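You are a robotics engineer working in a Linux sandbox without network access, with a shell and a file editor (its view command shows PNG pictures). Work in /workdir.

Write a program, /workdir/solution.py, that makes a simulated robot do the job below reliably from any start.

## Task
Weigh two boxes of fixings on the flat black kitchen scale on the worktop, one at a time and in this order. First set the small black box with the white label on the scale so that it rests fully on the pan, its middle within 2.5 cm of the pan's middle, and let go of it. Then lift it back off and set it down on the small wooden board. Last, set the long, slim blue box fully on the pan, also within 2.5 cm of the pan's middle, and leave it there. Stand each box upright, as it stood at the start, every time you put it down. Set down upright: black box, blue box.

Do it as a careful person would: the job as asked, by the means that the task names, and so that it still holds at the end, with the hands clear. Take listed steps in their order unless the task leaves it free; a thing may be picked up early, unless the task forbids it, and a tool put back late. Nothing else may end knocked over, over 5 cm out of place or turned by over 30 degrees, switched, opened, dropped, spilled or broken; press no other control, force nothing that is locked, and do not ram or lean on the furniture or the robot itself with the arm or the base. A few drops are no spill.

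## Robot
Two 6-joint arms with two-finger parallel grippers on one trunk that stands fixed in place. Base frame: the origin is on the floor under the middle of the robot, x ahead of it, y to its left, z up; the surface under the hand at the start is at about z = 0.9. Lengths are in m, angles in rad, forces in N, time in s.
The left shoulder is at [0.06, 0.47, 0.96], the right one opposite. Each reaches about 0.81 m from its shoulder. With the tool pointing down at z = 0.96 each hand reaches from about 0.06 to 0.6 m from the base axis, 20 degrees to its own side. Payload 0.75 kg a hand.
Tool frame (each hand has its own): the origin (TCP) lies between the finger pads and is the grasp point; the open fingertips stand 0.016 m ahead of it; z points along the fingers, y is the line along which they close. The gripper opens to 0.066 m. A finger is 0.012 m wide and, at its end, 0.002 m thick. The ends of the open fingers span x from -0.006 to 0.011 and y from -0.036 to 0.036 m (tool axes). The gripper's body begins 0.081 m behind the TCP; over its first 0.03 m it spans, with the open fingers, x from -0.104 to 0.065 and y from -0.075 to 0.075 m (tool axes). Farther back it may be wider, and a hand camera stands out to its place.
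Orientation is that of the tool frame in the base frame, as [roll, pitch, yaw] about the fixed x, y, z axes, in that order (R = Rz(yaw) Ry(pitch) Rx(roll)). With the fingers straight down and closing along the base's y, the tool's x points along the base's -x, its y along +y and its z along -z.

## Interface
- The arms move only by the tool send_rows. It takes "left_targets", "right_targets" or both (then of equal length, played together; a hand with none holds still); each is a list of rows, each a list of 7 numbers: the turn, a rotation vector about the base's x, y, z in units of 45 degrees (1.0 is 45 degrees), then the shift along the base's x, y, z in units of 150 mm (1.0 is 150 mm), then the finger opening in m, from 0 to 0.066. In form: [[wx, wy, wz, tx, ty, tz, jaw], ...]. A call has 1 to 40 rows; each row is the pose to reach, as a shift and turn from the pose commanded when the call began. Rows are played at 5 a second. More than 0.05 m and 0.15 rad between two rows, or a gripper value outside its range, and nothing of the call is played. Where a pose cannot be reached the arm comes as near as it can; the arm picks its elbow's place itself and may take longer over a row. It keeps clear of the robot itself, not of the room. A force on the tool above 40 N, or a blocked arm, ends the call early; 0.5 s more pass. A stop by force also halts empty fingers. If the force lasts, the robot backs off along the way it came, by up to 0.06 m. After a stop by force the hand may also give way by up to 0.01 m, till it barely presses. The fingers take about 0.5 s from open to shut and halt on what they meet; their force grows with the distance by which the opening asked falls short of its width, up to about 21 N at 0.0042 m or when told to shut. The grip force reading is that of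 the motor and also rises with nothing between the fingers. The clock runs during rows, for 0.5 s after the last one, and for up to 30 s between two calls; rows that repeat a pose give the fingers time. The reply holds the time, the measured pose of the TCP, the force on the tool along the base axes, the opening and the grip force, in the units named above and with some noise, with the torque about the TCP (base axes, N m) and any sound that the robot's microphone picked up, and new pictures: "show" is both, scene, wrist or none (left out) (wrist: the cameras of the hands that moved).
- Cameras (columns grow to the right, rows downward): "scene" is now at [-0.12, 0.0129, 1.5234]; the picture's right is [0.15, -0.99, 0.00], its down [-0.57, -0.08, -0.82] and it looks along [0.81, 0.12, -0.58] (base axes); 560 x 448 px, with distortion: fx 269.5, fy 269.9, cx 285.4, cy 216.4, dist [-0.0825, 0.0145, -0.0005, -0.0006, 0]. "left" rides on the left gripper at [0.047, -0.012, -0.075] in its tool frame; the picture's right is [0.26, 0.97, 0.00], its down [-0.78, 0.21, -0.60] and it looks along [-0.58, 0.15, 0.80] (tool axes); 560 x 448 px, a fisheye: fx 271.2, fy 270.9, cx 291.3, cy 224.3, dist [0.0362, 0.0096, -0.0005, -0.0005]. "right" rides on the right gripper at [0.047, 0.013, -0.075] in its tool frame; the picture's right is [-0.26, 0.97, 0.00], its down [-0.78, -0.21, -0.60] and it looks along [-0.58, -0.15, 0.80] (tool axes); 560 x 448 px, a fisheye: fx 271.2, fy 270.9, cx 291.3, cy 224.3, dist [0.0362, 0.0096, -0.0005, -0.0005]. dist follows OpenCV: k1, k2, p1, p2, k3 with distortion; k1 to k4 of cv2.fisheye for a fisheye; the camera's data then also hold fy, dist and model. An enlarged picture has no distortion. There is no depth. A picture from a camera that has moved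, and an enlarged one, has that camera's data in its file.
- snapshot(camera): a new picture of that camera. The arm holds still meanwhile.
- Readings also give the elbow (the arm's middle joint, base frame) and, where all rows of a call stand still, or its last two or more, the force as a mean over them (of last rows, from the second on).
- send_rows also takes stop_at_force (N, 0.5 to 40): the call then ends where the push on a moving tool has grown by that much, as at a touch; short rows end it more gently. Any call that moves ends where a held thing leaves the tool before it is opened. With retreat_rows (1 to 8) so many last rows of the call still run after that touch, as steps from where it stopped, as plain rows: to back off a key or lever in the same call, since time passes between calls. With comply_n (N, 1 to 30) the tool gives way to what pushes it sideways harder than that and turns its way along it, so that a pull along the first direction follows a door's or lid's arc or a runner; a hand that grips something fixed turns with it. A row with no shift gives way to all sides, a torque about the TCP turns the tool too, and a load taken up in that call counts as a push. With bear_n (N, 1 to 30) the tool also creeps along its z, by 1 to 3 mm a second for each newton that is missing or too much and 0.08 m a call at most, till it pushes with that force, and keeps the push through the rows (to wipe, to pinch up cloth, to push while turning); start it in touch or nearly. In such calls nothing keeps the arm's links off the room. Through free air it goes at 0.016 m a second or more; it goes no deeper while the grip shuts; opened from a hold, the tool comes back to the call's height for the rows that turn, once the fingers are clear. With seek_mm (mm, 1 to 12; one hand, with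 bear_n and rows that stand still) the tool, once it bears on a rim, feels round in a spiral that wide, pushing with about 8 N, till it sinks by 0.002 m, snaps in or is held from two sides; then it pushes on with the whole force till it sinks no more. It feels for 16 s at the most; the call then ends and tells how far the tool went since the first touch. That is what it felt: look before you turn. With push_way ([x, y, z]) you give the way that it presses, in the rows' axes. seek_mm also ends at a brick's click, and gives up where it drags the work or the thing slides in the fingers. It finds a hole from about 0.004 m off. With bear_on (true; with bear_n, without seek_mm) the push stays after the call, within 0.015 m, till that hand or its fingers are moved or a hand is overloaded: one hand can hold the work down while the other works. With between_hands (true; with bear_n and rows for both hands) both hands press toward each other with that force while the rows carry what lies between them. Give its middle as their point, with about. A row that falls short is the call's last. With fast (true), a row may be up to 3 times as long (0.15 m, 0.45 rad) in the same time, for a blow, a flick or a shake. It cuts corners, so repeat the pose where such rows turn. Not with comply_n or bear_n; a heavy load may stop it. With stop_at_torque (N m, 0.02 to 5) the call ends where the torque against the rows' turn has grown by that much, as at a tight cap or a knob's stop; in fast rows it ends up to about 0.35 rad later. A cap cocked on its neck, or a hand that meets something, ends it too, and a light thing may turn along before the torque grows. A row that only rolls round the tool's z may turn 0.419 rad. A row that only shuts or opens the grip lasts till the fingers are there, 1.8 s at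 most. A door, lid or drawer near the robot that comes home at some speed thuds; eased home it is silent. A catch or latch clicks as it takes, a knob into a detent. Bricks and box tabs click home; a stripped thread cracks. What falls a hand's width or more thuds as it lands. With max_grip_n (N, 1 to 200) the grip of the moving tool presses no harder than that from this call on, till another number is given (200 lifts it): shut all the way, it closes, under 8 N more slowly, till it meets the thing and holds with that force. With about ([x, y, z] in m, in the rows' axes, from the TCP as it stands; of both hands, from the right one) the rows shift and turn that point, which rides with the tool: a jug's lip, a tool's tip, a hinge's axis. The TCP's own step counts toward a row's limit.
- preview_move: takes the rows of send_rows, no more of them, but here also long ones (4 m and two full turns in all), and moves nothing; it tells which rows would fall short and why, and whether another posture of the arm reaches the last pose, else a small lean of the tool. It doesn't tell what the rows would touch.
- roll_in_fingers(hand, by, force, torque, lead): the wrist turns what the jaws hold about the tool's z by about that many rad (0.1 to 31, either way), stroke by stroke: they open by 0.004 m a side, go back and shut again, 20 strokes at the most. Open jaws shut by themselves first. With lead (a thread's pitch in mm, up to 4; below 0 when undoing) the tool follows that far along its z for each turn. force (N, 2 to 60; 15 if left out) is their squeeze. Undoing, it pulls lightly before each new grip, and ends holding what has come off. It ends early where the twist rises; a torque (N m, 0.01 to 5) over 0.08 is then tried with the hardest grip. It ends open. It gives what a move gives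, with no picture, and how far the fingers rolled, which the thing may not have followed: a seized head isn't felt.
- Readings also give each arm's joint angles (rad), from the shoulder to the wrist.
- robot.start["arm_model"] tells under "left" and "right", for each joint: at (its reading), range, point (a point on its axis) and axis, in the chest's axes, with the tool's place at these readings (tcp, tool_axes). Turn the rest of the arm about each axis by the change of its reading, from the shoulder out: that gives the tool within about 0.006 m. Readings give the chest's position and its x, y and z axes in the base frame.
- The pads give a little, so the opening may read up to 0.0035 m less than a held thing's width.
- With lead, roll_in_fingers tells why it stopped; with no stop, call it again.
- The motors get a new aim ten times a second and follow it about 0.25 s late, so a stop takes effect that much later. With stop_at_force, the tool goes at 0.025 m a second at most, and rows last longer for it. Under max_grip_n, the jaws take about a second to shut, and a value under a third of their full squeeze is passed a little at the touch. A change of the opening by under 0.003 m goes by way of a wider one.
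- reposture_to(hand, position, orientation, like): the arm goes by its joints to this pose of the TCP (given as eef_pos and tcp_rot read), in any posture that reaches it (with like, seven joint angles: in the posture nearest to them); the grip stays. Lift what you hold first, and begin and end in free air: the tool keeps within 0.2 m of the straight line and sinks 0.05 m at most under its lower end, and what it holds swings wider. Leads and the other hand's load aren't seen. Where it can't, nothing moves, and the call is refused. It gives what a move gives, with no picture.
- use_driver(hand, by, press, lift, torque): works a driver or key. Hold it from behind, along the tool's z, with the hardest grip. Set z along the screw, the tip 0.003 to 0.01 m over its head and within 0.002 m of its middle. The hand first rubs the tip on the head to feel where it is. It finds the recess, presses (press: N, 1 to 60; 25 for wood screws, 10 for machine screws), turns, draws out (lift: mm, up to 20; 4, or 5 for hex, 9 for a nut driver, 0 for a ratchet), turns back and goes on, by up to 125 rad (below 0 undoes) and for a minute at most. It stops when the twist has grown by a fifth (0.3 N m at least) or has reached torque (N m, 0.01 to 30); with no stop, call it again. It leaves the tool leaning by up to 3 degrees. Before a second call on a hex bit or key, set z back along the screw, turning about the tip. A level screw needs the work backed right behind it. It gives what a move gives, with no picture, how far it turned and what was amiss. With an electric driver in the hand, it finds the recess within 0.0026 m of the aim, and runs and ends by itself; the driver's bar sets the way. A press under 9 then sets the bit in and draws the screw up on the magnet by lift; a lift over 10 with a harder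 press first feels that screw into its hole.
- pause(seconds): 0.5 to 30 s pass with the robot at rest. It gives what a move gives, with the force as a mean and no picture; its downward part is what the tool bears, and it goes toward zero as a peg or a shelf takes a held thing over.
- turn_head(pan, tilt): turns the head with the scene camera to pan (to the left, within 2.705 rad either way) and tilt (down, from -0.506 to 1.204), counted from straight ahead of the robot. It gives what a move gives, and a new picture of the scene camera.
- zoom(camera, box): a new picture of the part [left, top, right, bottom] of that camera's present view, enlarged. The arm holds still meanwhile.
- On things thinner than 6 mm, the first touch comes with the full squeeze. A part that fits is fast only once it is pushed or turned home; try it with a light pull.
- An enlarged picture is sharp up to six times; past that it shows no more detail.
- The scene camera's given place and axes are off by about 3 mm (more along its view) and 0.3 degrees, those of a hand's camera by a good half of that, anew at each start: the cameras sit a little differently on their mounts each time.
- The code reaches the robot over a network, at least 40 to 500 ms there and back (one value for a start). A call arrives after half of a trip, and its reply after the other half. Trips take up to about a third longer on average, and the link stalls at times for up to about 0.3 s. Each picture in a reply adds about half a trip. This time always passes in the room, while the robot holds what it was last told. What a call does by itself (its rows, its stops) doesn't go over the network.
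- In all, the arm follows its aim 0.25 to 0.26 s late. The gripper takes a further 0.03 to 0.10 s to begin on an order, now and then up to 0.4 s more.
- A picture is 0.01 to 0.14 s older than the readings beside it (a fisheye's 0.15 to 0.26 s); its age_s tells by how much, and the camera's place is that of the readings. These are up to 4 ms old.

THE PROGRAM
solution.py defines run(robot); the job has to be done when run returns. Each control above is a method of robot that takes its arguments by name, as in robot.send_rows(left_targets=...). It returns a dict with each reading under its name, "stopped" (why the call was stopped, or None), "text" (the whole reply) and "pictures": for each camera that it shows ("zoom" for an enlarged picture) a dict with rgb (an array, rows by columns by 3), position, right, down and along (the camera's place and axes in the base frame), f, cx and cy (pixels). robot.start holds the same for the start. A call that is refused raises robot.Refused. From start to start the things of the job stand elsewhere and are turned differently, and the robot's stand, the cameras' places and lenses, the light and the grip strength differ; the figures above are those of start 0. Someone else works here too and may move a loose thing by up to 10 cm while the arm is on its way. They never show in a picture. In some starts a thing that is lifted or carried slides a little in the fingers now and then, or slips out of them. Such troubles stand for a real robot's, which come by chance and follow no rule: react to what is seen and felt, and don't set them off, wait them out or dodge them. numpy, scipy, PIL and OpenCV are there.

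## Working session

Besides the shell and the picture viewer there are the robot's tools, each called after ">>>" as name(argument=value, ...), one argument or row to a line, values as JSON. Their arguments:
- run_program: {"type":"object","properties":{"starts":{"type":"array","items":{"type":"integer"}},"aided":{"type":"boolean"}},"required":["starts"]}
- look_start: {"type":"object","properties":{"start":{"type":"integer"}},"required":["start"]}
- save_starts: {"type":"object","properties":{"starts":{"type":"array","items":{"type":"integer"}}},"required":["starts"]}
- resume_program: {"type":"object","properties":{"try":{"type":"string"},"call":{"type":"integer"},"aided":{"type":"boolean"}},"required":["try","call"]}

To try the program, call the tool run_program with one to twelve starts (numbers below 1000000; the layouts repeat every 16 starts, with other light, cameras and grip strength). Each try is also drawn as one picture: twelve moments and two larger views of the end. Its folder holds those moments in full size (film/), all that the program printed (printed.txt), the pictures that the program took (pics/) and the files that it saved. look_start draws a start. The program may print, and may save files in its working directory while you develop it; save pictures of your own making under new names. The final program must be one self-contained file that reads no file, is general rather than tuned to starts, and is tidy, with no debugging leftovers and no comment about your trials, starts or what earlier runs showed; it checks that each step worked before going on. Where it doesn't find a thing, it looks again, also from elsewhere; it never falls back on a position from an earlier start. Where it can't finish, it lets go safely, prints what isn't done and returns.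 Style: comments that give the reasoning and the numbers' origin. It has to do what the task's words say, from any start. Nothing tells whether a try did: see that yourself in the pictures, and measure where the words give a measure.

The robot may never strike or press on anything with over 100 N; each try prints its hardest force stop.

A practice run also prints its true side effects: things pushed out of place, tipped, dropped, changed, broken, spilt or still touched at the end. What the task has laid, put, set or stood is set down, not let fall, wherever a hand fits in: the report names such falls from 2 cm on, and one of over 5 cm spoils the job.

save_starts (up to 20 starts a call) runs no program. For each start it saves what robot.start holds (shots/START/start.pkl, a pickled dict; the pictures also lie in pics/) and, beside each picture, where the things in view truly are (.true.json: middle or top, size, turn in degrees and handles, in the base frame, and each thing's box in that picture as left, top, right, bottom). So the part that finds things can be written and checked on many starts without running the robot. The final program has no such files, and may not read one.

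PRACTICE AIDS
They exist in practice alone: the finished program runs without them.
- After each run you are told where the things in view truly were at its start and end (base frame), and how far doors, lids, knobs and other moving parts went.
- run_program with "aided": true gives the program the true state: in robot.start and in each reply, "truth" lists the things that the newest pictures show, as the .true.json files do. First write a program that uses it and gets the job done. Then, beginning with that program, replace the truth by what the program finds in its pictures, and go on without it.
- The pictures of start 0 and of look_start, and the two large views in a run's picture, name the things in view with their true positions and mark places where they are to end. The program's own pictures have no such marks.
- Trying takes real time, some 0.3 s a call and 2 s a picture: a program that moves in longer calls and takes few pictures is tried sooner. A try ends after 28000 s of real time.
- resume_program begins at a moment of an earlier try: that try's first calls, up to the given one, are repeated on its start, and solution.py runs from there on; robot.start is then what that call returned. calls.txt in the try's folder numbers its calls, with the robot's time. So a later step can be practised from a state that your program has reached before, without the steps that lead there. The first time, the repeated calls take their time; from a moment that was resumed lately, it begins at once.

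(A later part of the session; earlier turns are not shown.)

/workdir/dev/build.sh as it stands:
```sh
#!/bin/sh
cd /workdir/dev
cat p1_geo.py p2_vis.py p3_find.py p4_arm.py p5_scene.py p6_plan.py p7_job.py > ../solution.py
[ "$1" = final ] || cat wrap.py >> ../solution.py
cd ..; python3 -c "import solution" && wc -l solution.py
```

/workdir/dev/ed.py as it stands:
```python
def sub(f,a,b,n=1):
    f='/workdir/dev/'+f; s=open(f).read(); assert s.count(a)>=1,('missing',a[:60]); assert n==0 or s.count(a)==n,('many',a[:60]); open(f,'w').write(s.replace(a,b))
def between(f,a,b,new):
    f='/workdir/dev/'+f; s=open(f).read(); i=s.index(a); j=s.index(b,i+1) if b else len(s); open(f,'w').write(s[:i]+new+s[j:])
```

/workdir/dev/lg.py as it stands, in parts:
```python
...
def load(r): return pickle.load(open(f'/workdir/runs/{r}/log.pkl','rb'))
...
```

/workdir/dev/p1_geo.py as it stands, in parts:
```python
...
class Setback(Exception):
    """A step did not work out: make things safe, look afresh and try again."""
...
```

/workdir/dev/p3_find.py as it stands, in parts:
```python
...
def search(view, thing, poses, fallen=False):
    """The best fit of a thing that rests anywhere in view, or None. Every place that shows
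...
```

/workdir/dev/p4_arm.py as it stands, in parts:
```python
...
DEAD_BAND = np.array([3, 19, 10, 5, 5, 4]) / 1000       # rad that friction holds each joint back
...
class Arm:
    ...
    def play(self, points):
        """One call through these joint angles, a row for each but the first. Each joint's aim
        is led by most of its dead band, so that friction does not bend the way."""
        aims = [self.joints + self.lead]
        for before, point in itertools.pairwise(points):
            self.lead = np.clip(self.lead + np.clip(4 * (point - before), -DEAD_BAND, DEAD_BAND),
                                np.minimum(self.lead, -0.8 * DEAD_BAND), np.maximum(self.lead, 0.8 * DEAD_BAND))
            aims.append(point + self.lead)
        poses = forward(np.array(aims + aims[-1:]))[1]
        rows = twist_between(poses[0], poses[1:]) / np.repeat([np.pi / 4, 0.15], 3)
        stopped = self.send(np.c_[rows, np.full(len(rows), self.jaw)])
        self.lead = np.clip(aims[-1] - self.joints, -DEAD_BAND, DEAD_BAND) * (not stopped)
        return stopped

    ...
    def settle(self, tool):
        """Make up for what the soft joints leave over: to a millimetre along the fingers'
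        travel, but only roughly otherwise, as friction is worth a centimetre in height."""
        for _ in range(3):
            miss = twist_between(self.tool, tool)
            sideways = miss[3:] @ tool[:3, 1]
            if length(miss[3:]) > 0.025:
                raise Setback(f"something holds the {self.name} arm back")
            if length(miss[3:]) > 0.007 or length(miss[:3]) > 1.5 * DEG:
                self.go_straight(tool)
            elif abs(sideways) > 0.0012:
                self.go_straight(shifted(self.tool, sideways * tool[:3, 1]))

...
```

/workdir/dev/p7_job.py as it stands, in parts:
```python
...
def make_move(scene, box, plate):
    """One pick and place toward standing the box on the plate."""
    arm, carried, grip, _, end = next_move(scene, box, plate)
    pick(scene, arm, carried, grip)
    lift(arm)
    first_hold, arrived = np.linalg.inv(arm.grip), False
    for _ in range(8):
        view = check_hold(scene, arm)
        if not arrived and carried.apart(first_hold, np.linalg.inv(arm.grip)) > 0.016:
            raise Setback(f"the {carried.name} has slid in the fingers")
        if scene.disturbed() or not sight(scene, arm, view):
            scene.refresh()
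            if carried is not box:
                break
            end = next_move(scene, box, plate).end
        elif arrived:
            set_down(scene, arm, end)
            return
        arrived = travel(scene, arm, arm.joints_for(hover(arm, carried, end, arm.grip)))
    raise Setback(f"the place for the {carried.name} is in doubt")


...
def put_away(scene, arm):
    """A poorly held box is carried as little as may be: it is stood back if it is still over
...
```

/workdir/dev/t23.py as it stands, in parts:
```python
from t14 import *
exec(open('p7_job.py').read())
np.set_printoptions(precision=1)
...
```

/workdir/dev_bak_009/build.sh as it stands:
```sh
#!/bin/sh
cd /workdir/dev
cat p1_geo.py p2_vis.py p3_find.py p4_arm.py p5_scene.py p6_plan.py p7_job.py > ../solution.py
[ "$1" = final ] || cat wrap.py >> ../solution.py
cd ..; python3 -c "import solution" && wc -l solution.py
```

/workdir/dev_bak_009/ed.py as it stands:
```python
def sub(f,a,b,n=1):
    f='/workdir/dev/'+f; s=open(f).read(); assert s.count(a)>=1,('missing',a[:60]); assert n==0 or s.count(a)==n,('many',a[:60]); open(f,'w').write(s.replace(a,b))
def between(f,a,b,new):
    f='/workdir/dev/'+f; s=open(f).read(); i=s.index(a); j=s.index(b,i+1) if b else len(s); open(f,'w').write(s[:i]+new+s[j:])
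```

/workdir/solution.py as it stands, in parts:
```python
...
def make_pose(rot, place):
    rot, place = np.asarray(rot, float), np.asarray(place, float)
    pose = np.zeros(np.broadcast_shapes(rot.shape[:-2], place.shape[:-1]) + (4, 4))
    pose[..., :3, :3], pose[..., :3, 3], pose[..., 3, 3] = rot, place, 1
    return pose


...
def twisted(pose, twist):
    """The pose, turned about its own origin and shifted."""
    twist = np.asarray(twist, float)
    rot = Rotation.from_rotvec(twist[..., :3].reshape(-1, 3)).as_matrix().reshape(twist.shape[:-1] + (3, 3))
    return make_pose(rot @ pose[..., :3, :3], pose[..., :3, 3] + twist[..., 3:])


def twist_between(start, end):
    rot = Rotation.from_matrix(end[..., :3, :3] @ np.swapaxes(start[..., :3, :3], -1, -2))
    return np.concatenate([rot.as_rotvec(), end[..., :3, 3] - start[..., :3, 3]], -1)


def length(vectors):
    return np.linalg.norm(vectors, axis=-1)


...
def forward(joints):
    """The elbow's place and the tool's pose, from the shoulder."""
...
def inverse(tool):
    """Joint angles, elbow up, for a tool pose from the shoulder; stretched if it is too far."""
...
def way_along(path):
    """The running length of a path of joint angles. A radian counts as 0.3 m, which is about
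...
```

```bash
cd /workdir/dev; cat > t28.py <<'EOF'
"""rebuild wanted joint paths from the logs -> calls.pkl"""
import pickle,numpy as np,sys,glob
sys.path.insert(0,'/workdir')
import solution as S
from scipy.spatial.transform import Rotation as R
DB=np.array([3, 19, 10, 5, 5, 4]) / 1000
def step(lead,d): return np.clip(lead+np.clip(4*d,-DB,DB),np.minimum(lead,-.8*DB),np.maximum(lead,.8*DB))
allc=[]
for d in sorted(glob.glob('../runs/01[67]_start*')):
    log,fits=pickle.load(open(d+'/log.pkl','rb'))
    for arm,side in (('left',1),('right',-1)):
        sh=np.array([.06,.47*side,.96]); q=None; lead=np.zeros(6); calls=[]; w=.066
        for n,name,kw,r in log:
            if name!='send_rows' or arm+'_targets' not in kw: continue
            rows=np.array(kw[arm+'_targets'])
            read=S.make_pose(R.from_euler('xyz',r[arm+'_tcp_rot']).as_matrix(),np.array(r[arm+'_eef_pos'])-sh)
            q1=S.inverse(read); tw=rows[:,:6]*np.repeat([np.pi/4,.15],3)
            if q is not None and np.abs(tw).max()>0:
                aims=S.inverse(S.twisted(S.forward(q+lead)[1],tw))[:-1]; pts=[q]; l=lead
                for a in aims:
                    lo,hi=a-DB-1e-3,a+DB+1e-3
                    for _ in range(25):
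                        m=(lo+hi)/2; up=m+step(l,m-pts[-1])>a; hi=np.where(up,m,hi); lo=np.where(up,lo,m)
                    l=step(l,m-pts[-1]); pts.append(m)
                calls.append(dict(n=n,pts=np.array(pts),aims=aims,l0=lead,l1=l,q1=q1,tw=tw[-1],loaded=rows[-1,6]==0,ft=np.r_[r[arm+'_ft_force'],r[arm+'_torque']],ft0=ft))
                lead=np.clip(aims[-1]-q1,-DB,DB)
            q=q1; ft=np.r_[r[arm+'_ft_force'],r[arm+'_torque']]
        if len(calls)>12: allc.append((d[-11:],arm,calls))
pickle.dump(allc,open('calls.pkl','wb'))
EOF
python3 t28.py; cat > t29.py <<'EOF'
import pickle,numpy as np,sys
sys.path.insert(0,'/workdir')
import solution as S
np.set_printoptions(precision=2,suppress=True,linewidth=200)
allc=pickle.load(open('calls.pkl','rb'))
def J(q): 
    t=S.forward(q)[1]; return S.twist_between(t,S.forward(q+1e-5*np.eye(6))[1]).T/1e-5
M=[];T=[];D=[];L=[]
for d,arm,calls in allc:
    for c in calls[3:]:
        miss=S.twist_between(S.forward(c['pts'][-1])[1],S.forward(c['q1'])[1])
        short=S.way_along(c['pts'])[-1]<.13
        M.append((c['loaded'],short,*miss[3:]*1e3))
        if short:
            tau=[-J(q).T@np.r_[f[3:],f[:3]] for q,f in ((c['pts'][0],c['ft0']),(c['q1'],c['ft']))]
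            T.append(tau[1]-tau[0]); D.append((c['aims'][-1]-c['q1']-c['l0'])*1e3); L.append(c['loaded'])
M=np.array(M);T=np.array(T);D=np.array(D);L=np.array(L)
for lo in (0,1):
    for sh in (1,0):
        m=M[(M[:,0]==lo)&(M[:,1]==sh),2:]
        if len(m): print('loaded',lo,'short',sh,len(m),'z pct',np.percentile(m[:,2],[0,1,5,25,50,75,95,99,100]),'xy95',np.percentile(S.length(m[:,:2]),95))
for j in range(6):
    k=np.polyfit(T[~L,j],D[~L,j],1); print(j,'mrad/Nm',k,'std',D[~L,j].std(),'resid',(D[~L,j]-np.polyval(k,T[~L,j])).std())
EOF
python3 t29.py
```

```text
loaded 0 short 1 1150 z pct [-25.13 -17.16 -13.27  -7.17  -2.39   1.22   4.68   7.54  12.42] xy95 3.8912050715994955
loaded 0 short 0 263 z pct [-15.5  -14.63 -12.57  -5.96   4.8   14.2   23.17  25.64  26.6 ] xy95 9.229982096924145
loaded 1 short 1 1123 z pct [-27.35 -21.64 -13.36  -3.25   0.39   4.59   7.41  12.52  18.94] xy95 4.292832430371336
0 mrad/Nm [-0.05  0.02] std 3.215133206276027 resid 3.213452940767933
1 mrad/Nm [ 6.42 -1.63] std 19.695434732003584 resid 13.016473694553598
2 mrad/Nm [1.86 0.64] std 10.351376402923403 resid 8.07501356466155
3 mrad/Nm [0.77 0.5 ] std 8.095356728138386 resid 8.07301238658033
4 mrad/Nm [ 0.24 -0.11] std 6.5080190907455995 resid 6.480325915756157
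5 mrad/Nm [ 5.64 -0.51] std 8.471884740543459 resid 8.46249143985054
```

```bash
cd /workdir/dev; cat > t30.py <<'EOF'
import pickle,numpy as np,sys,itertools
sys.path.insert(0,'/workdir')
import solution as S
np.set_printoptions(precision=1,suppress=True,linewidth=200)
allc=pickle.load(open('calls.pkl','rb'))
def J(q): 
    t=S.forward(q)[1]; return S.twist_between(t,S.forward(q+1e-5*np.eye(6))[1]).T/1e-5
for d,arm,calls in allc:
    for c in calls: c['J']=J(c['q1']); c['short']=S.way_along(c['pts'])[-1]<.13; c['tau']=-c['J'].T@np.r_[c['ft'][3:],c['ft'][:3]]
def ev(DB,f,mix,show=False):
    M=[]
    for d,arm,calls in allc:
        lead=np.zeros(6)
        for i,c in enumerate(calls):
            l=lead
            for a,b in itertools.pairwise(c['pts']): l=np.clip(l+np.clip(4*(b-a),-DB,DB),np.minimum(l,-f*DB),np.maximum(l,f*DB))
            dres=c['aims'][-1]-c['q1']-c['l0']        # true change of (cmd-actual)
            miss=(l-lead)-dres
            moved=c['q1']-c['pts'][0]
            meas=np.clip(lead+dres,-DB,DB)
            going=(np.abs(moved)>.004)&(moved*l>0)
            lead=np.where(going,mix*l+(1-mix)*meas,meas)
            if i>2 and c['short'] and abs(moved[1])>.004: M.append((c['loaded'],*(c['J']@miss)[3:]*1e3))
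    M=np.array(M)
    return ' | '.join(f"{np.percentile(m[:,3],[0,1,5,50,95,99,100])} rms {np.sqrt((m[:,3]**2).mean()):.1f} xy {np.percentile(S.length(m[:,1:3]),95):.1f}" for m in (M[M[:,0]==0],M[M[:,0]==1]))
if __name__=='__main__':
  for b2,f,mix in [(19,.8,0),(19,.8,.5),(19,.8,1),(19,1,1),(21,1,1),(23,.8,1),(23,.8,.5),(25,.8,.7)]:
    print(b2,f,mix,ev(np.array([3,b2,10,5,5,4])/1e3,f,mix))
EOF
python3 t30.py
```

```text
19 0.8 0 [-19.1 -16.7 -13.   -2.    4.9   8.3  12.4] rms 6.4 xy 3.9 | [-27.5 -22.1 -15.1  -0.7   7.8  12.4  18.8] rms 6.9 xy 4.5
19 0.8 0.5 [-17.5 -12.   -7.1  -0.4   3.9   6.8  12.7] rms 3.6 xy 3.0 | [-25.5 -21.3 -10.5  -0.3   6.5   9.8  17.8] rms 5.5 xy 3.2
19 0.8 1 [-20.2 -11.5  -6.5   0.3   3.9   7.3  12.9] rms 3.3 xy 3.2 | [-26.8 -21.7 -10.7   0.1   5.8   9.4  17.2] rms 5.5 xy 3.0
19 1 1 [-20.2  -9.4  -5.6   0.5   4.3   6.7  12.1] rms 3.2 xy 3.6 | [-22.6 -16.5  -8.7  -0.1   5.7   9.2  21.1] rms 4.8 xy 3.1
21 1 1 [-20.2  -8.5  -5.    0.5   4.9   7.6   9.6] rms 3.1 xy 3.6 | [-19.9 -13.7  -7.5  -0.3   5.9   9.3  24.1] rms 4.5 xy 3.0
23 0.8 1 [-20.2  -7.5  -4.5   0.3   3.9   6.7  11.1] rms 2.7 xy 3.2 | [-22.5 -17.2  -8.7  -0.    5.7   8.7  21.8] rms 4.7 xy 2.8
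23 0.8 0.5 [-14.6  -9.9  -7.   -0.5   4.2   6.9   8.8] rms 3.5 xy 3.0 | [-20.8 -16.6  -7.9  -0.5   6.1   9.1  21.9] rms 4.8 xy 3.0
25 0.8 0.7 [-17.4  -7.7  -5.1  -0.    4.6   8.   10.4] rms 3.0 xy 3.0 | [-19.1 -14.3  -8.   -0.4   6.    9.6  24.3] rms 4.6 xy 2.8
```

```bash
cd /workdir/dev; cp -r /workdir/dev /workdir/dev_bak_017; python3 - <<'EOF'
from ed import *
sub('p4_arm.py','np.array([3, 19, 10, 5, 5, 4])','np.array([3, 23, 10, 5, 5, 4])')
sub('p4_arm.py','''        self.lead = np.clip(aims[-1] - self.joints, -DEAD_BAND, DEAD_BAND) * (not stopped)
''','''        # A joint that has followed still trails by that lead; for one that has stuck, the readings tell.
        stuck = (self.joints - points[0]) * np.sign(self.lead) < 0.004
        behind = np.clip(aims[-1] - self.joints, -DEAD_BAND, DEAD_BAND)
        self.lead = np.where(stuck, behind, self.lead) * (not stopped)
''')
sub('p4_arm.py','if length(miss[3:]) > 0.025:','if length(miss[3:]) > 0.03:')
EOF
./build.sh
```

```text
1608 solution.py
```

>>> run_program(
  starts=[79,98,99,100,101,102,103,104,105,106,107,108],
  aided=true,
)

```text
start 79: the program ran to its end; ended at 326 s after 166 calls; force stops 0; side effects: none; picture: runs/018_start79/film.png
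truly, at the start (base frame, m): brad box middle [0.354, -0.006, 0.942], turned -90.0 degrees; kitchen scale pan top [0.498, -0.213, 0.918], turned -90.0 degrees; veneered panel middle [0.623, 0.009, 0.909], turned -92.0 degrees; shim box middle [0.374, 0.191, 1.01], turned -4.0 degrees; kitchen scale tare button middle [0.394, -0.268, 0.919], slid to -0.0 (shut 0.0, open 0.002); kitchen scale middle [0.48, -0.213, 0.909], turned -90.0 degrees; dishwasher start button middle [0.343, -0.208, 0.78], slid to -0.0 (shut 0.0, open 0.004)
truly, at the end (base frame, m): brad box middle [0.626, 0.011, 0.96], turned -70.0 degrees; kitchen scale pan top [0.498, -0.213, 0.918], turned -90.0 degrees; veneered panel middle [0.623, 0.009, 0.909], turned -92.0 degrees; shim box middle [0.495, -0.213, 1.028], turned -3.0 degrees; kitchen scale tare button middle [0.394, -0.268, 0.919], slid to -0.0 (shut 0.0, open 0.002); kitchen scale middle [0.48, -0.213, 0.909], turned -90.0 degrees; screw clamp middle [0.649, 0.288, 1.471], turned -90.0 degrees
truly, parts that move: kitchen scale tare button slides from 0 (shut) to 2 (open) mm: -0 at the start, -0 to -0 on the way, -0 at the end; dishwasher start button slides from 0 (shut) to 4 (open) mm: -0 at the start, -0 to -0 on the way, -0 at the end; clamp pad slides from -12 (shut) to 8 (open) mm: 0.1 at the start, 0.1 to 0.1 on the way, 0.1 at the end; clamp arm slides from -31 (shut) to 55 (open) mm: 0 at the start, 0 to 0 on the way, 0 at the end
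Starting afresh: the black box has slid in the fingers.
Done: the black box was weighed and stands on the board, the blue box on the scale.

start 98: the program ran to its end; ended at 514 s after 250 calls; force stops 0; side effects: none; picture: runs/018_start98/film.png
truly, at the start (base frame, m): brad box middle [0.406, 0.009, 0.942], turned -90.0 degrees; kitchen scale pan top [0.498, -0.127, 0.918], turned -90.0 degrees; veneered panel middle [0.603, 0.141, 0.909], turned 42.0 degrees; shim box middle [0.383, 0.24, 1.01], turned -134.0 degrees; kitchen scale tare button middle [0.394, -0.182, 0.919], slid to -0.0 (shut 0.0, open 0.002); kitchen scale middle [0.48, -0.127, 0.909], turned -90.0 degrees; dishwasher start button middle [0.343, -0.208, 0.78], slid to -0.0 (shut 0.0, open 0.004)
truly, at the end (base frame, m): brad box middle [0.604, 0.14, 0.96], turned -69.0 degrees; kitchen scale pan top [0.498, -0.127, 0.918], turned -90.0 degrees; veneered panel middle [0.603, 0.141, 0.909], turned 42.0 degrees; shim box middle [0.498, -0.129, 1.028], turned -135.0 degrees; kitchen scale tare button middle [0.394, -0.182, 0.919], slid to -0.0 (shut 0.0, open 0.002); screw clamp middle [0.649, 0.288, 1.471], turned -90.0 degrees; kitchen scale middle [0.48, -0.127, 0.909], turned -90.0 degrees; dishwasher start button middle [0.343, -0.208, 0.78], slid to -0.0 (shut 0.0, open 0.004)
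truly, parts that move: kitchen scale tare button slides from 0 (shut) to 2 (open) mm: -0 at the start, -0 to -0 on the way, -0 at the end; dishwasher start button slides from 0 (shut) to 4 (open) mm: -0 at the start, -0 to -0 on the way, -0 at the end; clamp pad slides from -12 (shut) to 8 (open) mm: 0.1 at the start, 0.1 to 0.1 on the way, 0.1 at the end; clamp arm slides from -31 (shut) to 55 (open) mm: 0 at the start, 0 to 0 on the way, 0 at the end; clamp handle turns from -2160 (shut) to 1440 (open) degrees: 21.6 at the start, 21.6 to 21.6 on the way, 21.6 at the end
Starting afresh: the black box has slid in the fingers.
Starting afresh: the left hand does not see the things where they were.
Starting afresh: the blue box has slid in the fingers.
Done: the black box was weighed and stands on the board, the blue box on the scale.

start 99: the program ran to its end; ended at 464 s after 250 calls; force stops 0; side effects: none; picture: runs/018_start99/film.png
truly, at the start (base frame, m): brad box middle [0.427, 0.024, 0.942], turned -90.0 degrees; kitchen scale pan top [0.498, -0.14, 0.918], turned -90.0 degrees; veneered panel middle [0.704, 0.141, 0.909], turned 152.0 degrees; shim box middle [0.358, 0.117, 1.01], turned 50.0 degrees; kitchen scale tare button middle [0.394, -0.195, 0.919], slid to -0.0 (shut 0.0, open 0.002); kitchen scale middle [0.48, -0.14, 0.909], turned -90.0 degrees; dishwasher start button middle [0.343, -0.058, 0.78], slid to -0.0 (shut 0.0, open 0.004)
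truly, at the end (base frame, m): brad box middle [0.704, 0.143, 0.96], turned -91.0 degrees; kitchen scale pan top [0.498, -0.14, 0.918], turned -90.0 degrees; veneered panel middle [0.704, 0.141, 0.909], turned 152.0 degrees; shim box middle [0.497, -0.14, 1.028], turned 49.0 degrees; kitchen scale tare button middle [0.394, -0.195, 0.919], slid to -0.0 (shut 0.0, open 0.002); screw clamp middle [0.649, 0.438, 1.471], turned -90.0 degrees; kitchen scale middle [0.48, -0.14, 0.909], turned -90.0 degrees
truly, parts that move: kitchen scale tare button slides from 0 (shut) to 2 (open) mm: -0 at the start, -0 to -0 on the way, -0 at the end; dishwasher start button slides from 0 (shut) to 4 (open) mm: -0 at the start, -0 to -0 on the way, -0 at the end; clamp pad slides from -12 (shut) to 8 (open) mm: 0.1 at the start, 0.1 to 0.1 on the way, 0.1 at the end; clamp arm slides from -31 (shut) to 55 (open) mm: 0 at the start, 0 to 0 on the way, 0 at the end; clamp handle turns from -2160 (shut) to 1440 (open) degrees: 21.6 at the start, 21.6 to 21.6 on the way, 21.6 at the end
Starting afresh: the blue box has slid in the fingers.
Done: the black box was weighed and stands on the board, the blue box on the scale.

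start 100: the program ran to its end; ended at 348 s after 201 calls; force stops 0; side effects: none; picture: runs/018_start100/film.png
truly, at the start (base frame, m): brad box middle [0.347, -0.162, 0.942], turned -90.0 degrees; kitchen scale pan top [0.448, -0.307, 0.918], turned -90.0 degrees; veneered panel middle [0.635, -0.186, 0.909], turned -101.0 degrees; shim box middle [0.365, -0.054, 1.01], turned -92.0 degrees; kitchen scale tare button middle [0.344, -0.362, 0.919], slid to -0.0 (shut 0.0, open 0.002); kitchen scale middle [0.43, -0.307, 0.909], turned -90.0 degrees
truly, at the end (base frame, m): brad box middle [0.639, -0.186, 0.96], turned -91.0 degrees; kitchen scale pan top [0.448, -0.307, 0.918], turned -90.0 degrees; veneered panel middle [0.635, -0.186, 0.909], turned -101.0 degrees; shim box middle [0.447, -0.308, 1.028], turned -95.0 degrees; kitchen scale tare button middle [0.344, -0.362, 0.919], slid to -0.0 (shut 0.0, open 0.002); kitchen scale middle [0.43, -0.307, 0.909], turned -90.0 degrees; screw clamp middle [0.599, 0.238, 1.471], turned -90.0 degrees; screw clamp middle [0.599, 0.592, 1.476], turned -90.0 degrees; dishwasher start button middle [0.293, -0.258, 0.78], slid to -0.0 (shut 0.0, open 0.004); work glove middle [0.643, -0.299, 1.463]; clamp pad middle [0.628, 0.238, 1.455], slid to 0.0001 (shut -0.012, open 0.008); clamp arm middle [0.591, 0.238, 1.499], slid to 0.0 (shut -0.031, open 0.055)
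truly, parts that move: kitchen scale tare button slides from 0 (shut) to 2 (open) mm: -0 at the start, -0 to -0 on the way, -0 at the end; dishwasher start button slides from 0 (shut) to 4 (open) mm: -0 at the start, -0 to -0 on the way, -0 at the end; clamp pad slides from -12 (shut) to 8 (open) mm: 0.1 at the start, 0.1 to 0.1 on the way, 0.1 at the end; clamp arm slides from -31 (shut) to 55 (open) mm: 0 at the start, 0 to 0 on the way, 0 at the end
Starting afresh: the blue box has slid in the fingers.
Done: the black box was weighed and stands on the board, the blue box on the scale.

start 101: the program ran to its end; ended at 339 s after 168 calls; force stops 0; side effects: none; picture: runs/018_start101/film.png
truly, at the start (base frame, m): brad box middle [0.4, 0.072, 0.942], turned -90.0 degrees; kitchen scale pan top [0.489, -0.08, 0.918], turned -90.0 degrees; veneered panel middle [0.704, 0.128, 0.909], turned -80.0 degrees; shim box middle [0.374, 0.18, 1.01], turned 28.0 degrees; kitchen scale tare button middle [0.385, -0.135, 0.919], slid to -0.0 (shut 0.0, open 0.002); kitchen scale middle [0.471, -0.08, 0.909], turned -90.0 degrees; dishwasher start button middle [0.293, -0.108, 0.78], slid to -0.0 (shut 0.0, open 0.004); screw clamp middle [0.599, 0.388, 1.471], turned -90.0 degrees
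truly, at the end (base frame, m): brad box middle [0.706, 0.128, 0.96], turned -90.0 degrees; kitchen scale pan top [0.489, -0.08, 0.918], turned -90.0 degrees; veneered panel middle [0.704, 0.128, 0.909], turned -80.0 degrees; shim box middle [0.49, -0.082, 1.028], turned -31.0 degrees; screw clamp middle [0.599, 0.388, 1.471], turned -90.0 degrees; kitchen scale tare button middle [0.385, -0.135, 0.919], slid to -0.0 (shut 0.0, open 0.002); clamp pad middle [0.629, 0.388, 1.455], slid to 0.0001 (shut -0.012, open 0.008); clamp arm middle [0.591, 0.388, 1.499], slid to 0.0 (shut -0.031, open 0.055)
truly, parts that move: kitchen scale tare button slides from 0 (shut) to 2 (open) mm: -0 at the start, -0 to -0 on the way, -0 at the end; dishwasher start button slides from 0 (shut) to 4 (open) mm: -0 at the start, -0 to -0 on the way, -0 at the end; clamp pad slides from -12 (shut) to 8 (open) mm: 0.1 at the start, 0.1 to 0.1 on the way, 0.1 at the end; clamp arm slides from -31 (shut) to 55 (open) mm: 0 at the start, 0 to 0 on the way, 0 at the end; clamp handle turns from -2160 (shut) to 1440 (open) degrees: 21.6 at the start, 21.6 to 21.6 on the way, 21.6 at the end
Done: the black box was weighed and stands on the board, the blue box on the scale.

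start 102: the program ran to its end; ended at 450 s after 249 calls; force stops 0; side effects: none; picture: runs/018_start102/film.png
truly, at the start (base frame, m): brad box middle [0.482, 0.033, 0.942], turned -90.0 degrees; kitchen scale pan top [0.548, -0.133, 0.918], turned -90.0 degrees; veneered panel middle [0.641, 0.187, 0.909], turned 72.0 degrees; shim box middle [0.47, 0.167, 1.01], turned 174.0 degrees; kitchen scale tare button middle [0.444, -0.188, 0.919], slid to -0.0 (shut 0.0, open 0.002); kitchen scale middle [0.53, -0.133, 0.909], turned -90.0 degrees; dishwasher start button middle [0.393, -0.258, 0.78], slid to -0.0 (shut 0.0, open 0.004)
truly, at the end (base frame, m): brad box middle [0.643, 0.188, 0.96], turned -90.0 degrees; kitchen scale pan top [0.548, -0.133, 0.918], turned -90.0 degrees; veneered panel middle [0.641, 0.187, 0.909], turned 72.0 degrees; shim box middle [0.549, -0.133, 1.028], turned -165.0 degrees; kitchen scale tare button middle [0.444, -0.188, 0.919], slid to -0.0 (shut 0.0, open 0.002); kitchen scale middle [0.53, -0.133, 0.909], turned -90.0 degrees; dishwasher start button middle [0.393, -0.258, 0.78], slid to -0.0 (shut 0.0, open 0.004)
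truly, parts that move: kitchen scale tare button slides from 0 (shut) to 2 (open) mm: -0 at the start, -0 to -0 on the way, -0 at the end; dishwasher start button slides from 0 (shut) to 4 (open) mm: -0 at the start, -0 to -0 on the way, -0 at the end; clamp pad slides from -12 (shut) to 8 (open) mm: 0.1 at the start, 0.1 to 0.1 on the way, 0.1 at the end; clamp arm slides from -31 (shut) to 55 (open) mm: 0 at the start, 0 to 0 on the way, 0 at the end
Done: the black box was weighed and stands on the board, the blue box on the scale.

start 103: the program ran to its end; ended at 258 s after 138 calls; force stops 0; side effects: none; picture: runs/018_start103/film.png
truly, at the start (base frame, m): brad box middle [0.304, 0.013, 0.942], turned -90.0 degrees; kitchen scale pan top [0.448, -0.172, 0.918], turned -90.0 degrees; veneered panel middle [0.544, 0.089, 0.909], turned 8.0 degrees; shim box middle [0.342, 0.211, 1.01], turned 136.0 degrees; kitchen scale tare button middle [0.344, -0.227, 0.919], slid to -0.0 (shut 0.0, open 0.002); kitchen scale middle [0.43, -0.172, 0.909], turned -90.0 degrees
truly, at the end (base frame, m): brad box middle [0.546, 0.09, 0.96], turned -50.0 degrees; kitchen scale pan top [0.448, -0.172, 0.918], turned -90.0 degrees; veneered panel middle [0.544, 0.089, 0.909], turned 8.0 degrees; shim box middle [0.45, -0.173, 1.028], turned 155.0 degrees; kitchen scale tare button middle [0.344, -0.227, 0.919], slid to -0.0 (shut 0.0, open 0.002); screw clamp middle [0.599, 0.388, 1.471], turned -90.0 degrees; kitchen scale middle [0.43, -0.172, 0.909], turned -90.0 degrees; clamp pad middle [0.628, 0.388, 1.455], slid to 0.0001 (shut -0.012, open 0.008); clamp arm middle [0.591, 0.388, 1.499], slid to 0.0 (shut -0.031, open 0.055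)
truly, parts that move: kitchen scale tare button slides from 0 (shut) to 2 (open) mm: -0 at the start, -0 to -0 on the way, -0 at the end; clamp pad slides from -12 (shut) to 8 (open) mm: 0.1 at the start, 0.1 to 0.1 on the way, 0.1 at the end; clamp arm slides from -31 (shut) to 55 (open) mm: 0 at the start, 0 to 0 on the way, 0 at the end; dishwasher start button slides from 0 (shut) to 4 (open) mm: -0 at the start, -0 to -0 on the way, -0 at the end
Done: the black box was weighed and stands on the board, the blue box on the scale.

start 104: the program ran to its end; ended at 532 s after 223 calls; force stops 0; side effects: none; picture: runs/018_start104/film.png
truly, at the start (base frame, m): brad box middle [0.409, 0.031, 0.942], turned -90.0 degrees; kitchen scale pan top [0.448, -0.13, 0.918], turned -90.0 degrees; veneered panel middle [0.668, 0.079, 0.909], turned 121.0 degrees; shim box middle [0.406, 0.232, 1.01], turned -140.0 degrees; kitchen scale tare button middle [0.344, -0.185, 0.919], slid to -0.0 (shut 0.0, open 0.002); kitchen scale middle [0.43, -0.13, 0.909], turned -90.0 degrees; dishwasher start button middle [0.343, -0.158, 0.78], slid to -0.0 (shut 0.0, open 0.004)
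truly, at the end (base frame, m): brad box middle [0.67, 0.077, 0.96], turned -112.0 degrees; kitchen scale pan top [0.448, -0.13, 0.918], turned -90.0 degrees; veneered panel middle [0.668, 0.079, 0.909], turned 121.0 degrees; shim box middle [0.448, -0.13, 1.028], turned 140.0 degrees; kitchen scale tare button middle [0.344, -0.185, 0.919], slid to -0.0 (shut 0.0, open 0.002); kitchen scale middle [0.43, -0.13, 0.909], turned -90.0 degrees; screw clamp middle [0.649, 0.338, 1.471], turned -90.0 degrees
truly, parts that move: kitchen scale tare button slides from 0 (shut) to 2 (open) mm: -0 at the start, -0 to -0 on the way, -0 at the end; dishwasher start button slides from 0 (shut) to 4 (open) mm: -0 at the start, -0 to -0 on the way, -0 at the end; clamp pad slides from -12 (shut) to 8 (open) mm: 0.1 at the start, 0.1 to 0.1 on the way, 0.1 at the end; clamp arm slides from -31 (shut) to 55 (open) mm: 0 at the start, 0 to 0 on the way, 0 at the end; clamp handle turns from -2160 (shut) to 1440 (open) degrees: 21.6 at the start, 21.6 to 21.6 on the way, 21.6 at the end
Starting afresh: the right hand does not see the things where they were.
Done: the black box was weighed and stands on the board, the blue box on the scale.

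start 105: the program ran to its end; ended at 299 s after 158 calls; force stops 0; side effects: none; picture: runs/018_start105/film.png
truly, at the start (base frame, m): brad box middle [0.336, -0.015, 0.942], turned -90.0 degrees; kitchen scale pan top [0.448, -0.246, 0.918], turned -90.0 degrees; veneered panel middle [0.614, 0.018, 0.909], turned -127.0 degrees; shim box middle [0.381, 0.165, 1.01], turned -81.0 degrees; kitchen scale tare button middle [0.344, -0.301, 0.919], slid to -0.0 (shut 0.0, open 0.002); kitchen scale middle [0.43, -0.246, 0.909], turned -90.0 degrees; dishwasher start button middle [0.293, -0.108, 0.78], slid to -0.0 (shut 0.0, open 0.004)
truly, at the end (base frame, m): brad box middle [0.614, 0.02, 0.96], turned -32.0 degrees; kitchen scale pan top [0.448, -0.246, 0.918], turned -90.0 degrees; veneered panel middle [0.613, 0.017, 0.909], turned -127.0 degrees; shim box middle [0.446, -0.246, 1.028], turned -80.0 degrees; kitchen scale tare button middle [0.344, -0.301, 0.919], slid to -0.0 (shut 0.0, open 0.002); kitchen scale middle [0.43, -0.246, 0.909], turned -90.0 degrees; screw clamp middle [0.599, 0.388, 1.471], turned -90.0 degrees; clamp pad middle [0.629, 0.388, 1.455], slid to 0.0001 (shut -0.012, open 0.008); clamp arm middle [0.591, 0.388, 1.499], slid to 0.0 (shut -0.031, open 0.055)
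truly, parts that move: kitchen scale tare button slides from 0 (shut) to 2 (open) mm: -0 at the start, -0 to -0 on the way, -0 at the end; dishwasher start button slides from 0 (shut) to 4 (open) mm: -0 at the start, -0 to -0 on the way, -0 at the end; clamp pad slides from -12 (shut) to 8 (open) mm: 0.1 at the start, 0.1 to 0.1 on the way, 0.1 at the end; clamp arm slides from -31 (shut) to 55 (open) mm: 0 at the start, 0 to 0 on the way, 0 at the end
Starting afresh: the right hand does not see the things where they were.
Done: the black box was weighed and stands on the board, the blue box on the scale.

start 106: the program ran to its end; ended at 645 s after 312 calls; force stops 0; side effects: none; picture: runs/018_start106/film.png
truly, at the start (base frame, m): brad box middle [0.375, -0.006, 0.942], turned -90.0 degrees; kitchen scale pan top [0.448, -0.145, 0.918], turned -90.0 degrees; veneered panel middle [0.53, 0.177, 0.909], turned 162.0 degrees; shim box middle [0.361, 0.211, 1.01], turned 129.0 degrees; kitchen scale tare button middle [0.344, -0.2, 0.919], slid to -0.0 (shut 0.0, open 0.002); kitchen scale middle [0.43, -0.145, 0.909], turned -90.0 degrees; dishwasher start button middle [0.293, -0.208, 0.78], slid to -0.0 (shut 0.0, open 0.004); screw clamp middle [0.599, 0.288, 1.471], turned -90.0 degrees
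truly, at the end (base frame, m): brad box middle [0.531, 0.176, 0.96], turned -10.0 degrees; kitchen scale pan top [0.448, -0.145, 0.918], turned -90.0 degrees; veneered panel middle [0.53, 0.177, 0.909], turned 162.0 degrees; shim box middle [0.445, -0.146, 1.028], turned 112.0 degrees; kitchen scale tare button middle [0.344, -0.2, 0.919], slid to -0.0 (shut 0.0, open 0.002); screw clamp middle [0.599, 0.288, 1.471], turned -90.0 degrees; kitchen scale middle [0.43, -0.145, 0.909], turned -90.0 degrees; clamp arm middle [0.591, 0.288, 1.499], slid to 0.0 (shut -0.031, open 0.055); screw clamp middle [0.599, 0.642, 1.476], turned -90.0 degrees
truly, parts that move: kitchen scale tare button slides from 0 (shut) to 2 (open) mm: -0 at the start, -0 to -0 on the way, -0 at the end; dishwasher start button slides from 0 (shut) to 4 (open) mm: -0 at the start, -0 to -0 on the way, -0 at the end; clamp pad slides from -12 (shut) to 8 (open) mm: 0.1 at the start, 0.1 to 0.1 on the way, 0.1 at the end; clamp arm slides from -31 (shut) to 55 (open) mm: 0 at the start, 0 to 0 on the way, 0 at the end
Starting afresh: the blue box has slid in the fingers.
Starting afresh: the blue box has slid in the fingers.
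Starting afresh: the blue box has slid in the fingers.
Starting afresh: the blue box has slid in the fingers.
Done: the black box was weighed and stands on the board, the blue box on the scale.

start 107: the program ran to its end; ended at 328 s after 168 calls; force stops 0; side effects: none; picture: runs/018_start107/film.png
truly, at the start (base frame, m): brad box middle [0.374, 0.077, 0.942], turned -90.0 degrees; kitchen scale pan top [0.448, -0.071, 0.918], turned -90.0 degrees; veneered panel middle [0.658, 0.235, 0.909], turned -77.0 degrees; shim box middle [0.379, 0.181, 1.01], turned 9.0 degrees; kitchen scale tare button middle [0.344, -0.126, 0.919], slid to -0.0 (shut 0.0, open 0.002); kitchen scale middle [0.43, -0.071, 0.909], turned -90.0 degrees; dishwasher start button middle [0.293, -0.208, 0.78], slid to -0.0 (shut 0.0, open 0.004); screw clamp middle [0.599, 0.288, 1.471], turned -90.0 degrees
truly, at the end (base frame, m): brad box middle [0.659, 0.234, 0.96], turned -90.0 degrees; kitchen scale pan top [0.448, -0.071, 0.918], turned -90.0 degrees; veneered panel middle [0.658, 0.235, 0.909], turned -77.0 degrees; shim box middle [0.448, -0.071, 1.028], turned 8.0 degrees; screw clamp middle [0.599, 0.288, 1.471], turned -90.0 degrees; kitchen scale tare button middle [0.344, -0.126, 0.919], slid to -0.0 (shut 0.0, open 0.002); clamp pad middle [0.628, 0.288, 1.455], slid to 0.0001 (shut -0.012, open 0.008); clamp arm middle [0.591, 0.288, 1.499], slid to 0.0 (shut -0.031, open 0.055); kitchen scale middle [0.43, -0.071, 0.909], turned -90.0 degrees
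truly, parts that move: kitchen scale tare button slides from 0 (shut) to 2 (open) mm: -0 at the start, -0 to -0 on the way, -0 at the end; dishwasher start button slides from 0 (shut) to 4 (open) mm: -0 at the start, -0 to -0 on the way, -0 at the end; clamp pad slides from -12 (shut) to 8 (open) mm: 0.1 at the start, 0.1 to 0.1 on the way, 0.1 at the end; clamp arm slides from -31 (shut) to 55 (open) mm: 0 at the start, 0 to 0 on the way, 0 at the end; clamp handle turns from -2160 (shut) to 1440 (open) degrees: 21.6 at the start, 21.6 to 21.6 on the way, 21.6 at the end
Done: the black box was weighed and stands on the board, the blue box on the scale.

start 108: the program ran to its end; ended at 317 s after 181 calls; force stops 0; side effects: none; picture: runs/018_start108/film.png
truly, at the start (base frame, m): brad box middle [0.307, -0.083, 0.942], turned -90.0 degrees; kitchen scale pan top [0.448, -0.225, 0.918], turned -90.0 degrees; veneered panel middle [0.649, 0.076, 0.909], turned -107.0 degrees; shim box middle [0.332, 0.143, 1.01], turned -144.0 degrees; kitchen scale tare button middle [0.344, -0.28, 0.919], slid to -0.0 (shut 0.0, open 0.002); kitchen scale middle [0.43, -0.225, 0.909], turned -90.0 degrees; dishwasher start button middle [0.293, -0.208, 0.78], slid to -0.0 (shut 0.0, open 0.004)
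truly, at the end (base frame, m): brad box middle [0.651, 0.074, 0.96], turned 29.0 degrees; kitchen scale pan top [0.448, -0.225, 0.918], turned -90.0 degrees; veneered panel middle [0.649, 0.076, 0.909], turned -107.0 degrees; shim box middle [0.453, -0.227, 1.028], turned -124.0 degrees; kitchen scale tare button middle [0.344, -0.28, 0.919], slid to -0.0 (shut 0.0, open 0.002); kitchen scale middle [0.43, -0.225, 0.909], turned -90.0 degrees; screw clamp middle [0.599, 0.288, 1.471], turned -90.0 degrees; clamp arm middle [0.591, 0.288, 1.499], slid to 0.0 (shut -0.031, open 0.055); clamp pad middle [0.628, 0.288, 1.455], slid to 0.0001 (shut -0.012, open 0.008); dishwasher start button middle [0.293, -0.208, 0.78], slid to -0.0 (shut 0.0, open 0.004)
truly, parts that move: kitchen scale tare button slides from 0 (shut) to 2 (open) mm: -0 at the start, -0 to -0 on the way, -0 at the end; dishwasher start button slides from 0 (shut) to 4 (open) mm: -0 at the start, -0 to -0 on the way, -0 at the end; clamp pad slides from -12 (shut) to 8 (open) mm: 0.1 at the start, 0.1 to 0.1 on the way, 0.1 at the end; clamp arm slides from -31 (shut) to 55 (open) mm: 0 at the start, 0 to 0 on the way, 0 at the end; clamp handle turns from -2160 (shut) to 1440 (open) degrees: 21.6 at the start, 21.6 to 21.6 on the way, 21.6 at the end
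Done: the black box was weighed and stands on the board, the blue box on the scale.
```

```bash
cd /workdir/dev; sed -i 's/\[3, 19, 10/[3, 23, 10/; s/01\[67\]/018/' t28.py; python3 t28.py; python3 t29.py | head -3; python3 ev.py 018; grep -E "plan|HOLD|lower|pick|SETB|TRUTH blue" ../runs/018_start106/trace.txt | awk '{gsub(/\[/,"",$1); if ($1+0>130) print}' | cut -c1-170 | grep -v TRUTH | head -70
```

```text
loaded 0 short 1 538 z pct [-26.   -18.08 -15.1   -9.36  -4.6    1.47   5.98   7.87   9.06] xy95 4.3665260348346795
loaded 0 short 0 140 z pct [-16.34 -15.11 -13.54  -7.48   5.19  13.03  21.17  22.5   24.06] xy95 7.970045297602634
loaded 1 short 1 592 z pct [-29.54 -25.05 -16.33  -4.98  -0.81   2.76   6.25  12.61  17.09] xy95 4.678701509158215
79 24:hold blac 0.98/834 apart 42 tilt 0.1 foot 900 | 24:SETBACK the black box has slid in the fingers | 151:hold blue 1.00/680 apart 5 tilt 0.3 foot 942 
98 24:hold blac 0.98/703 apart 31 tilt 0.6 foot 902 | 24:SETBACK the black box has slid in the fingers | 124:MOVED black [-35.  83.   0.] | 126:SETBACK the left hand does not see the things where they were | 188:hold blue 0.96/536 apart 42 tilt 0.9 foot 900 | 188:SETBACK the blue box has slid in the fingers lboar=0.18@126 lblac=0.02@126
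99 38:hold blue 1.00/384 apart 5 tilt 0.6 foot 943 | 83:hold blac 0.97/472 apart 10 tilt 1.4 foot 936 | 198:hold blue 0.96/374 apart 37 tilt 0.1 foot 900 | 198:SETBACK the blue box has slid in the fingers 
100 145:hold blue 1.00/337 apart 16 tilt 0.4 foot 919 | 145:SETBACK the blue box has slid in the fingers | 183:hold blue 1.00/389 apart 8 tilt 0.5 foot 939 | 187:hold blue 0.94/368 apart 7 tilt 0.2 foot 937 
101  
102  
103  
104 14:MOVED black [ 77. -30.   0.] | 16:SETBACK the right hand does not see the things where they were lblac=0.15@16
105 14:MOVED black [-16. -59.   0.] | 16:SETBACK the right hand does not see the things where they were | 95:hold blac 0.99/568 apart 9 tilt 1.3 foot 930 | 151:hold blue 0.98/352 apart 8 tilt 0.4 foot 920 lblac=0.02@16
106 35:hold blac 0.90/655 apart 5 tilt 0.5 foot 941 | 77:hold blac 0.93/608 apart 8 tilt 0.7 foot 935 | 154:hold blue 1.00/256 apart 40 tilt 0.3 foot 900 | 154:SETBACK the blue box has slid in the fingers | 187:hold blue 0.99/544 apart 38 tilt 0.5 foot 900 | 187:SETBACK the blue box has slid in the fingers | 223:hold blue 0.97/560 apart 39 tilt 0.4 foot 900 | 223:SETBACK the blue box has slid in the fingers | 261:hold blue 1.00/512 apart 54 tilt 4.9 foot 899 | 261:SETBACK the blue box has slid in the fingers 
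107  
108  
148 277s] pick width 0.0397 box (367.3,213.0,1010.0) yaw 128.8 tilt 0.2
151 283s] check_hold HOLD blue 1.00/376 apart 2 width 0.0397 box (368.7,213.9,1051.8) yaw 129.2 tilt 0.8 foot 941
154 288s] check_hold HOLD blue 1.00/256 apart 40 width 0.0397 box (381.3,163.4,1010.0) yaw 122.4 tilt 0.3 foot 900
154 288s] SETBACK the blue box has slid in the fingers
155 288s] check_hold HOLD blue 1.00/248 apart 0 width 0.0397 box (381.7,163.3,1010.1) yaw 122.5 tilt 0.4 foot 900
160 299s] lower box (382.1,161.2,1009.2) yaw 122.5 tilt 0.9 wanted (381.7,163.3,1010.0) yaw 122.5 tilt 0.0
161 299s] check_hold HOLD blue 1.00/264 apart 4 width 0.0397 box (381.7,162.4,1009.9) yaw 122.7 tilt 0.0 foot 900
169 317s] plan 1.75 right blue lean 75 az 33->13 [382.2 160.5]->[ 454.3 -145.4]
185 360s] pick width 0.0446 box (382.2,160.7,1010.0) yaw 123.4 tilt 0.2
187 364s] check_hold HOLD blue 0.99/544 apart 38 width 0.0446 box (378.7,147.0,1010.0) yaw 122.8 tilt 0.5 foot 900
187 364s] SETBACK the blue box has slid in the fingers
188 364s] check_hold HOLD blue 0.99/544 apart 1 width 0.0446 box (378.3,146.8,1010.8) yaw 122.6 tilt 0.4 foot 901
192 374s] lower box (381.9,160.8,1009.1) yaw 122.8 tilt 0.8 wanted (382.2,160.5,1010.0) yaw 122.7 tilt 0.0
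193 374s] check_hold HOLD blue 1.00/544 apart 0 width 0.0446 box (381.0,160.5,1010.0) yaw 122.7 tilt 0.7 foot 900
201 394s] plan 1.72 right blue lean 75 az 33->13 [380.4 161.4]->[ 454.3 -145.4]
221 444s] pick width 0.0446 box (380.4,161.4,1010.0) yaw 123.1 tilt 0.3
223 447s] check_hold HOLD blue 0.97/560 apart 39 width 0.0446 box (377.4,147.3,1010.4) yaw 122.2 tilt 0.4 foot 900
223 447s] SETBACK the blue box has slid in the fingers
224 447s] check_hold HOLD blue 1.00/560 apart 0 width 0.0446 box (377.5,147.2,1011.3) yaw 122.1 tilt 0.3 foot 901
229 458s] lower box (379.9,161.4,1009.0) yaw 122.9 tilt 0.8 wanted (380.4,161.4,1010.0) yaw 122.6 tilt 0.0
230 458s] check_hold HOLD blue 1.00/560 apart 1 width 0.0446 box (378.7,161.0,1009.9) yaw 122.7 tilt 0.6 foot 900
238 478s] plan 1.86 right blue lean 75 az 33->13 [378.9 161.3]->[ 454.3 -145.4]
255 525s] pick width 0.0446 box (378.7,161.6,1010.0) yaw -56.8 tilt 0.2
257 528s] check_hold HOLD blue 0.99/680 apart 2 width 0.0446 box (376.5,148.9,1038.6) yaw -57.4 tilt 1.2 foot 928
261 534s] check_hold HOLD blue 1.00/512 apart 54 width 0.0448 box (445.6,-9.2,1011.2) yaw -67.3 tilt 4.9 foot 899
261 534s] SETBACK the blue box has slid in the fingers
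262 534s] check_hold HOLD blue 1.00/512 apart 2 width 0.0448 box (444.5,-9.3,1011.0) yaw -66.6 tilt 5.1 foot 899
266 545s] lower box (444.8,-10.1,1008.4) yaw -66.7 tilt 0.5 wanted (444.5,-9.3,1010.0) yaw -66.6 tilt 0.0
267 545s] check_hold HOLD blue 1.00/512 apart 1 width 0.0448 box (444.0,-10.3,1009.1) yaw -66.5 tilt 0.4 foot 899
275 564s] plan 1.43 right blue lean 75 az 112->112 [444. -11.6]->[ 454. -145.5]
291 609s] pick width 0.0397 box (445.4,-11.4,1010.0) yaw 113.0 tilt 0.0
293 612s] check_hold HOLD blue 1.00/400 apart 1 width 0.0397 box (434.2,-18.5,1043.1) yaw 113.0 tilt 0.7 foot 933
297 618s] check_hold HOLD blue 0.96/392 apart 4 width 0.0397 box (451.6,-147.8,1052.8) yaw 111.6 tilt 0.7 foot 943
304 628s] lower box (453.7,-144.8,1028.0) yaw 111.8 tilt 0.7 wanted (454.0,-145.5,1028.0) yaw 111.8 tilt 0.0
305 628s] check_hold HOLD blue 1.00/392 apart 2 width 0.0397 box (452.4,-146.8,1029.3) yaw 111.7 tilt 0.2 foot 919
```

```bash
cd /workdir/dev; python3 - <<'EOF'
from ed import *
sub('t28.py','lead=np.clip(aims[-1]-q1,-DB,DB)','lead=np.where((q1-q)*np.sign(l)<.004,np.clip(aims[-1]-q1,-DB,DB),l)')
sub('p7_job.py','''            raise Setback(f"the {carried.name} has slid in the fingers")
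''','''            print(f"The {carried.name} has slid in the fingers; it is put down and gripped anew.")
            put_away(scene, arm)
            return
''')
EOF
python3 t28.py; python3 t29.py | head -3
python3 - <<'EOF'
import re,glob,numpy as np
# true height of the box when the fingers open, and true offset of the black box on the pan
for d in sorted(glob.glob('/workdir/runs/018_start*')):
    out=[]
    for l in open(d+'/trace.txt'):
        if m:=re.search(r'lower box \((.*?)\).*tilt (\S+) wanted \((.*?)\)',l):
            a,b=np.array(eval(m[1])),np.array(eval(m[3])); out.append(f'{np.hypot(*(a-b)[:2]):.0f}/{(a-b)[2]:+.0f}')
    print(d[-8:],*out)
EOF
```

```text
loaded 0 short 1 536 z pct [-9.46 -6.54 -3.73 -1.09  0.03  1.41  4.87  7.75  9.53] xy95 3.593712517099826
loaded 0 short 0 142 z pct [-16.13 -15.78 -14.82  -6.19   4.08   8.97  16.    17.89  18.3 ] xy95 8.579198434023903
loaded 1 short 1 592 z pct [-22.32 -14.37  -7.35  -1.71   0.45   3.74   5.04   7.05   9.98] xy95 2.50520410860187
start100 1/+1 1/+0 2/+0 2/+0 2/+3
start101 1/+0 2/+0 1/+0 0/+1
start102 1/+0 1/-0 2/-1 1/-0 1/+0 1/+1
start103 2/-0 1/+0 0/+0
start104 1/+0 1/+1 2/-1 1/+0 1/+0
start105 2/-0 0/+1 2/+7
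start106 1/+0 2/+1 1/-0 2/-1 0/-1 0/-1 1/-2 1/+0
start107 1/+0 1/-0 1/-0 1/+2
start108 1/-0 1/+1 1/+0 1/-1
_start79 1/+0 1/-0 0/+0 2/+1
_start98 2/-1 2/+0 1/-1 1/+1 2/-2 1/+1
_start99 1/-3 1/-0 1/-2 0/+0 2/+1 1/-1
```

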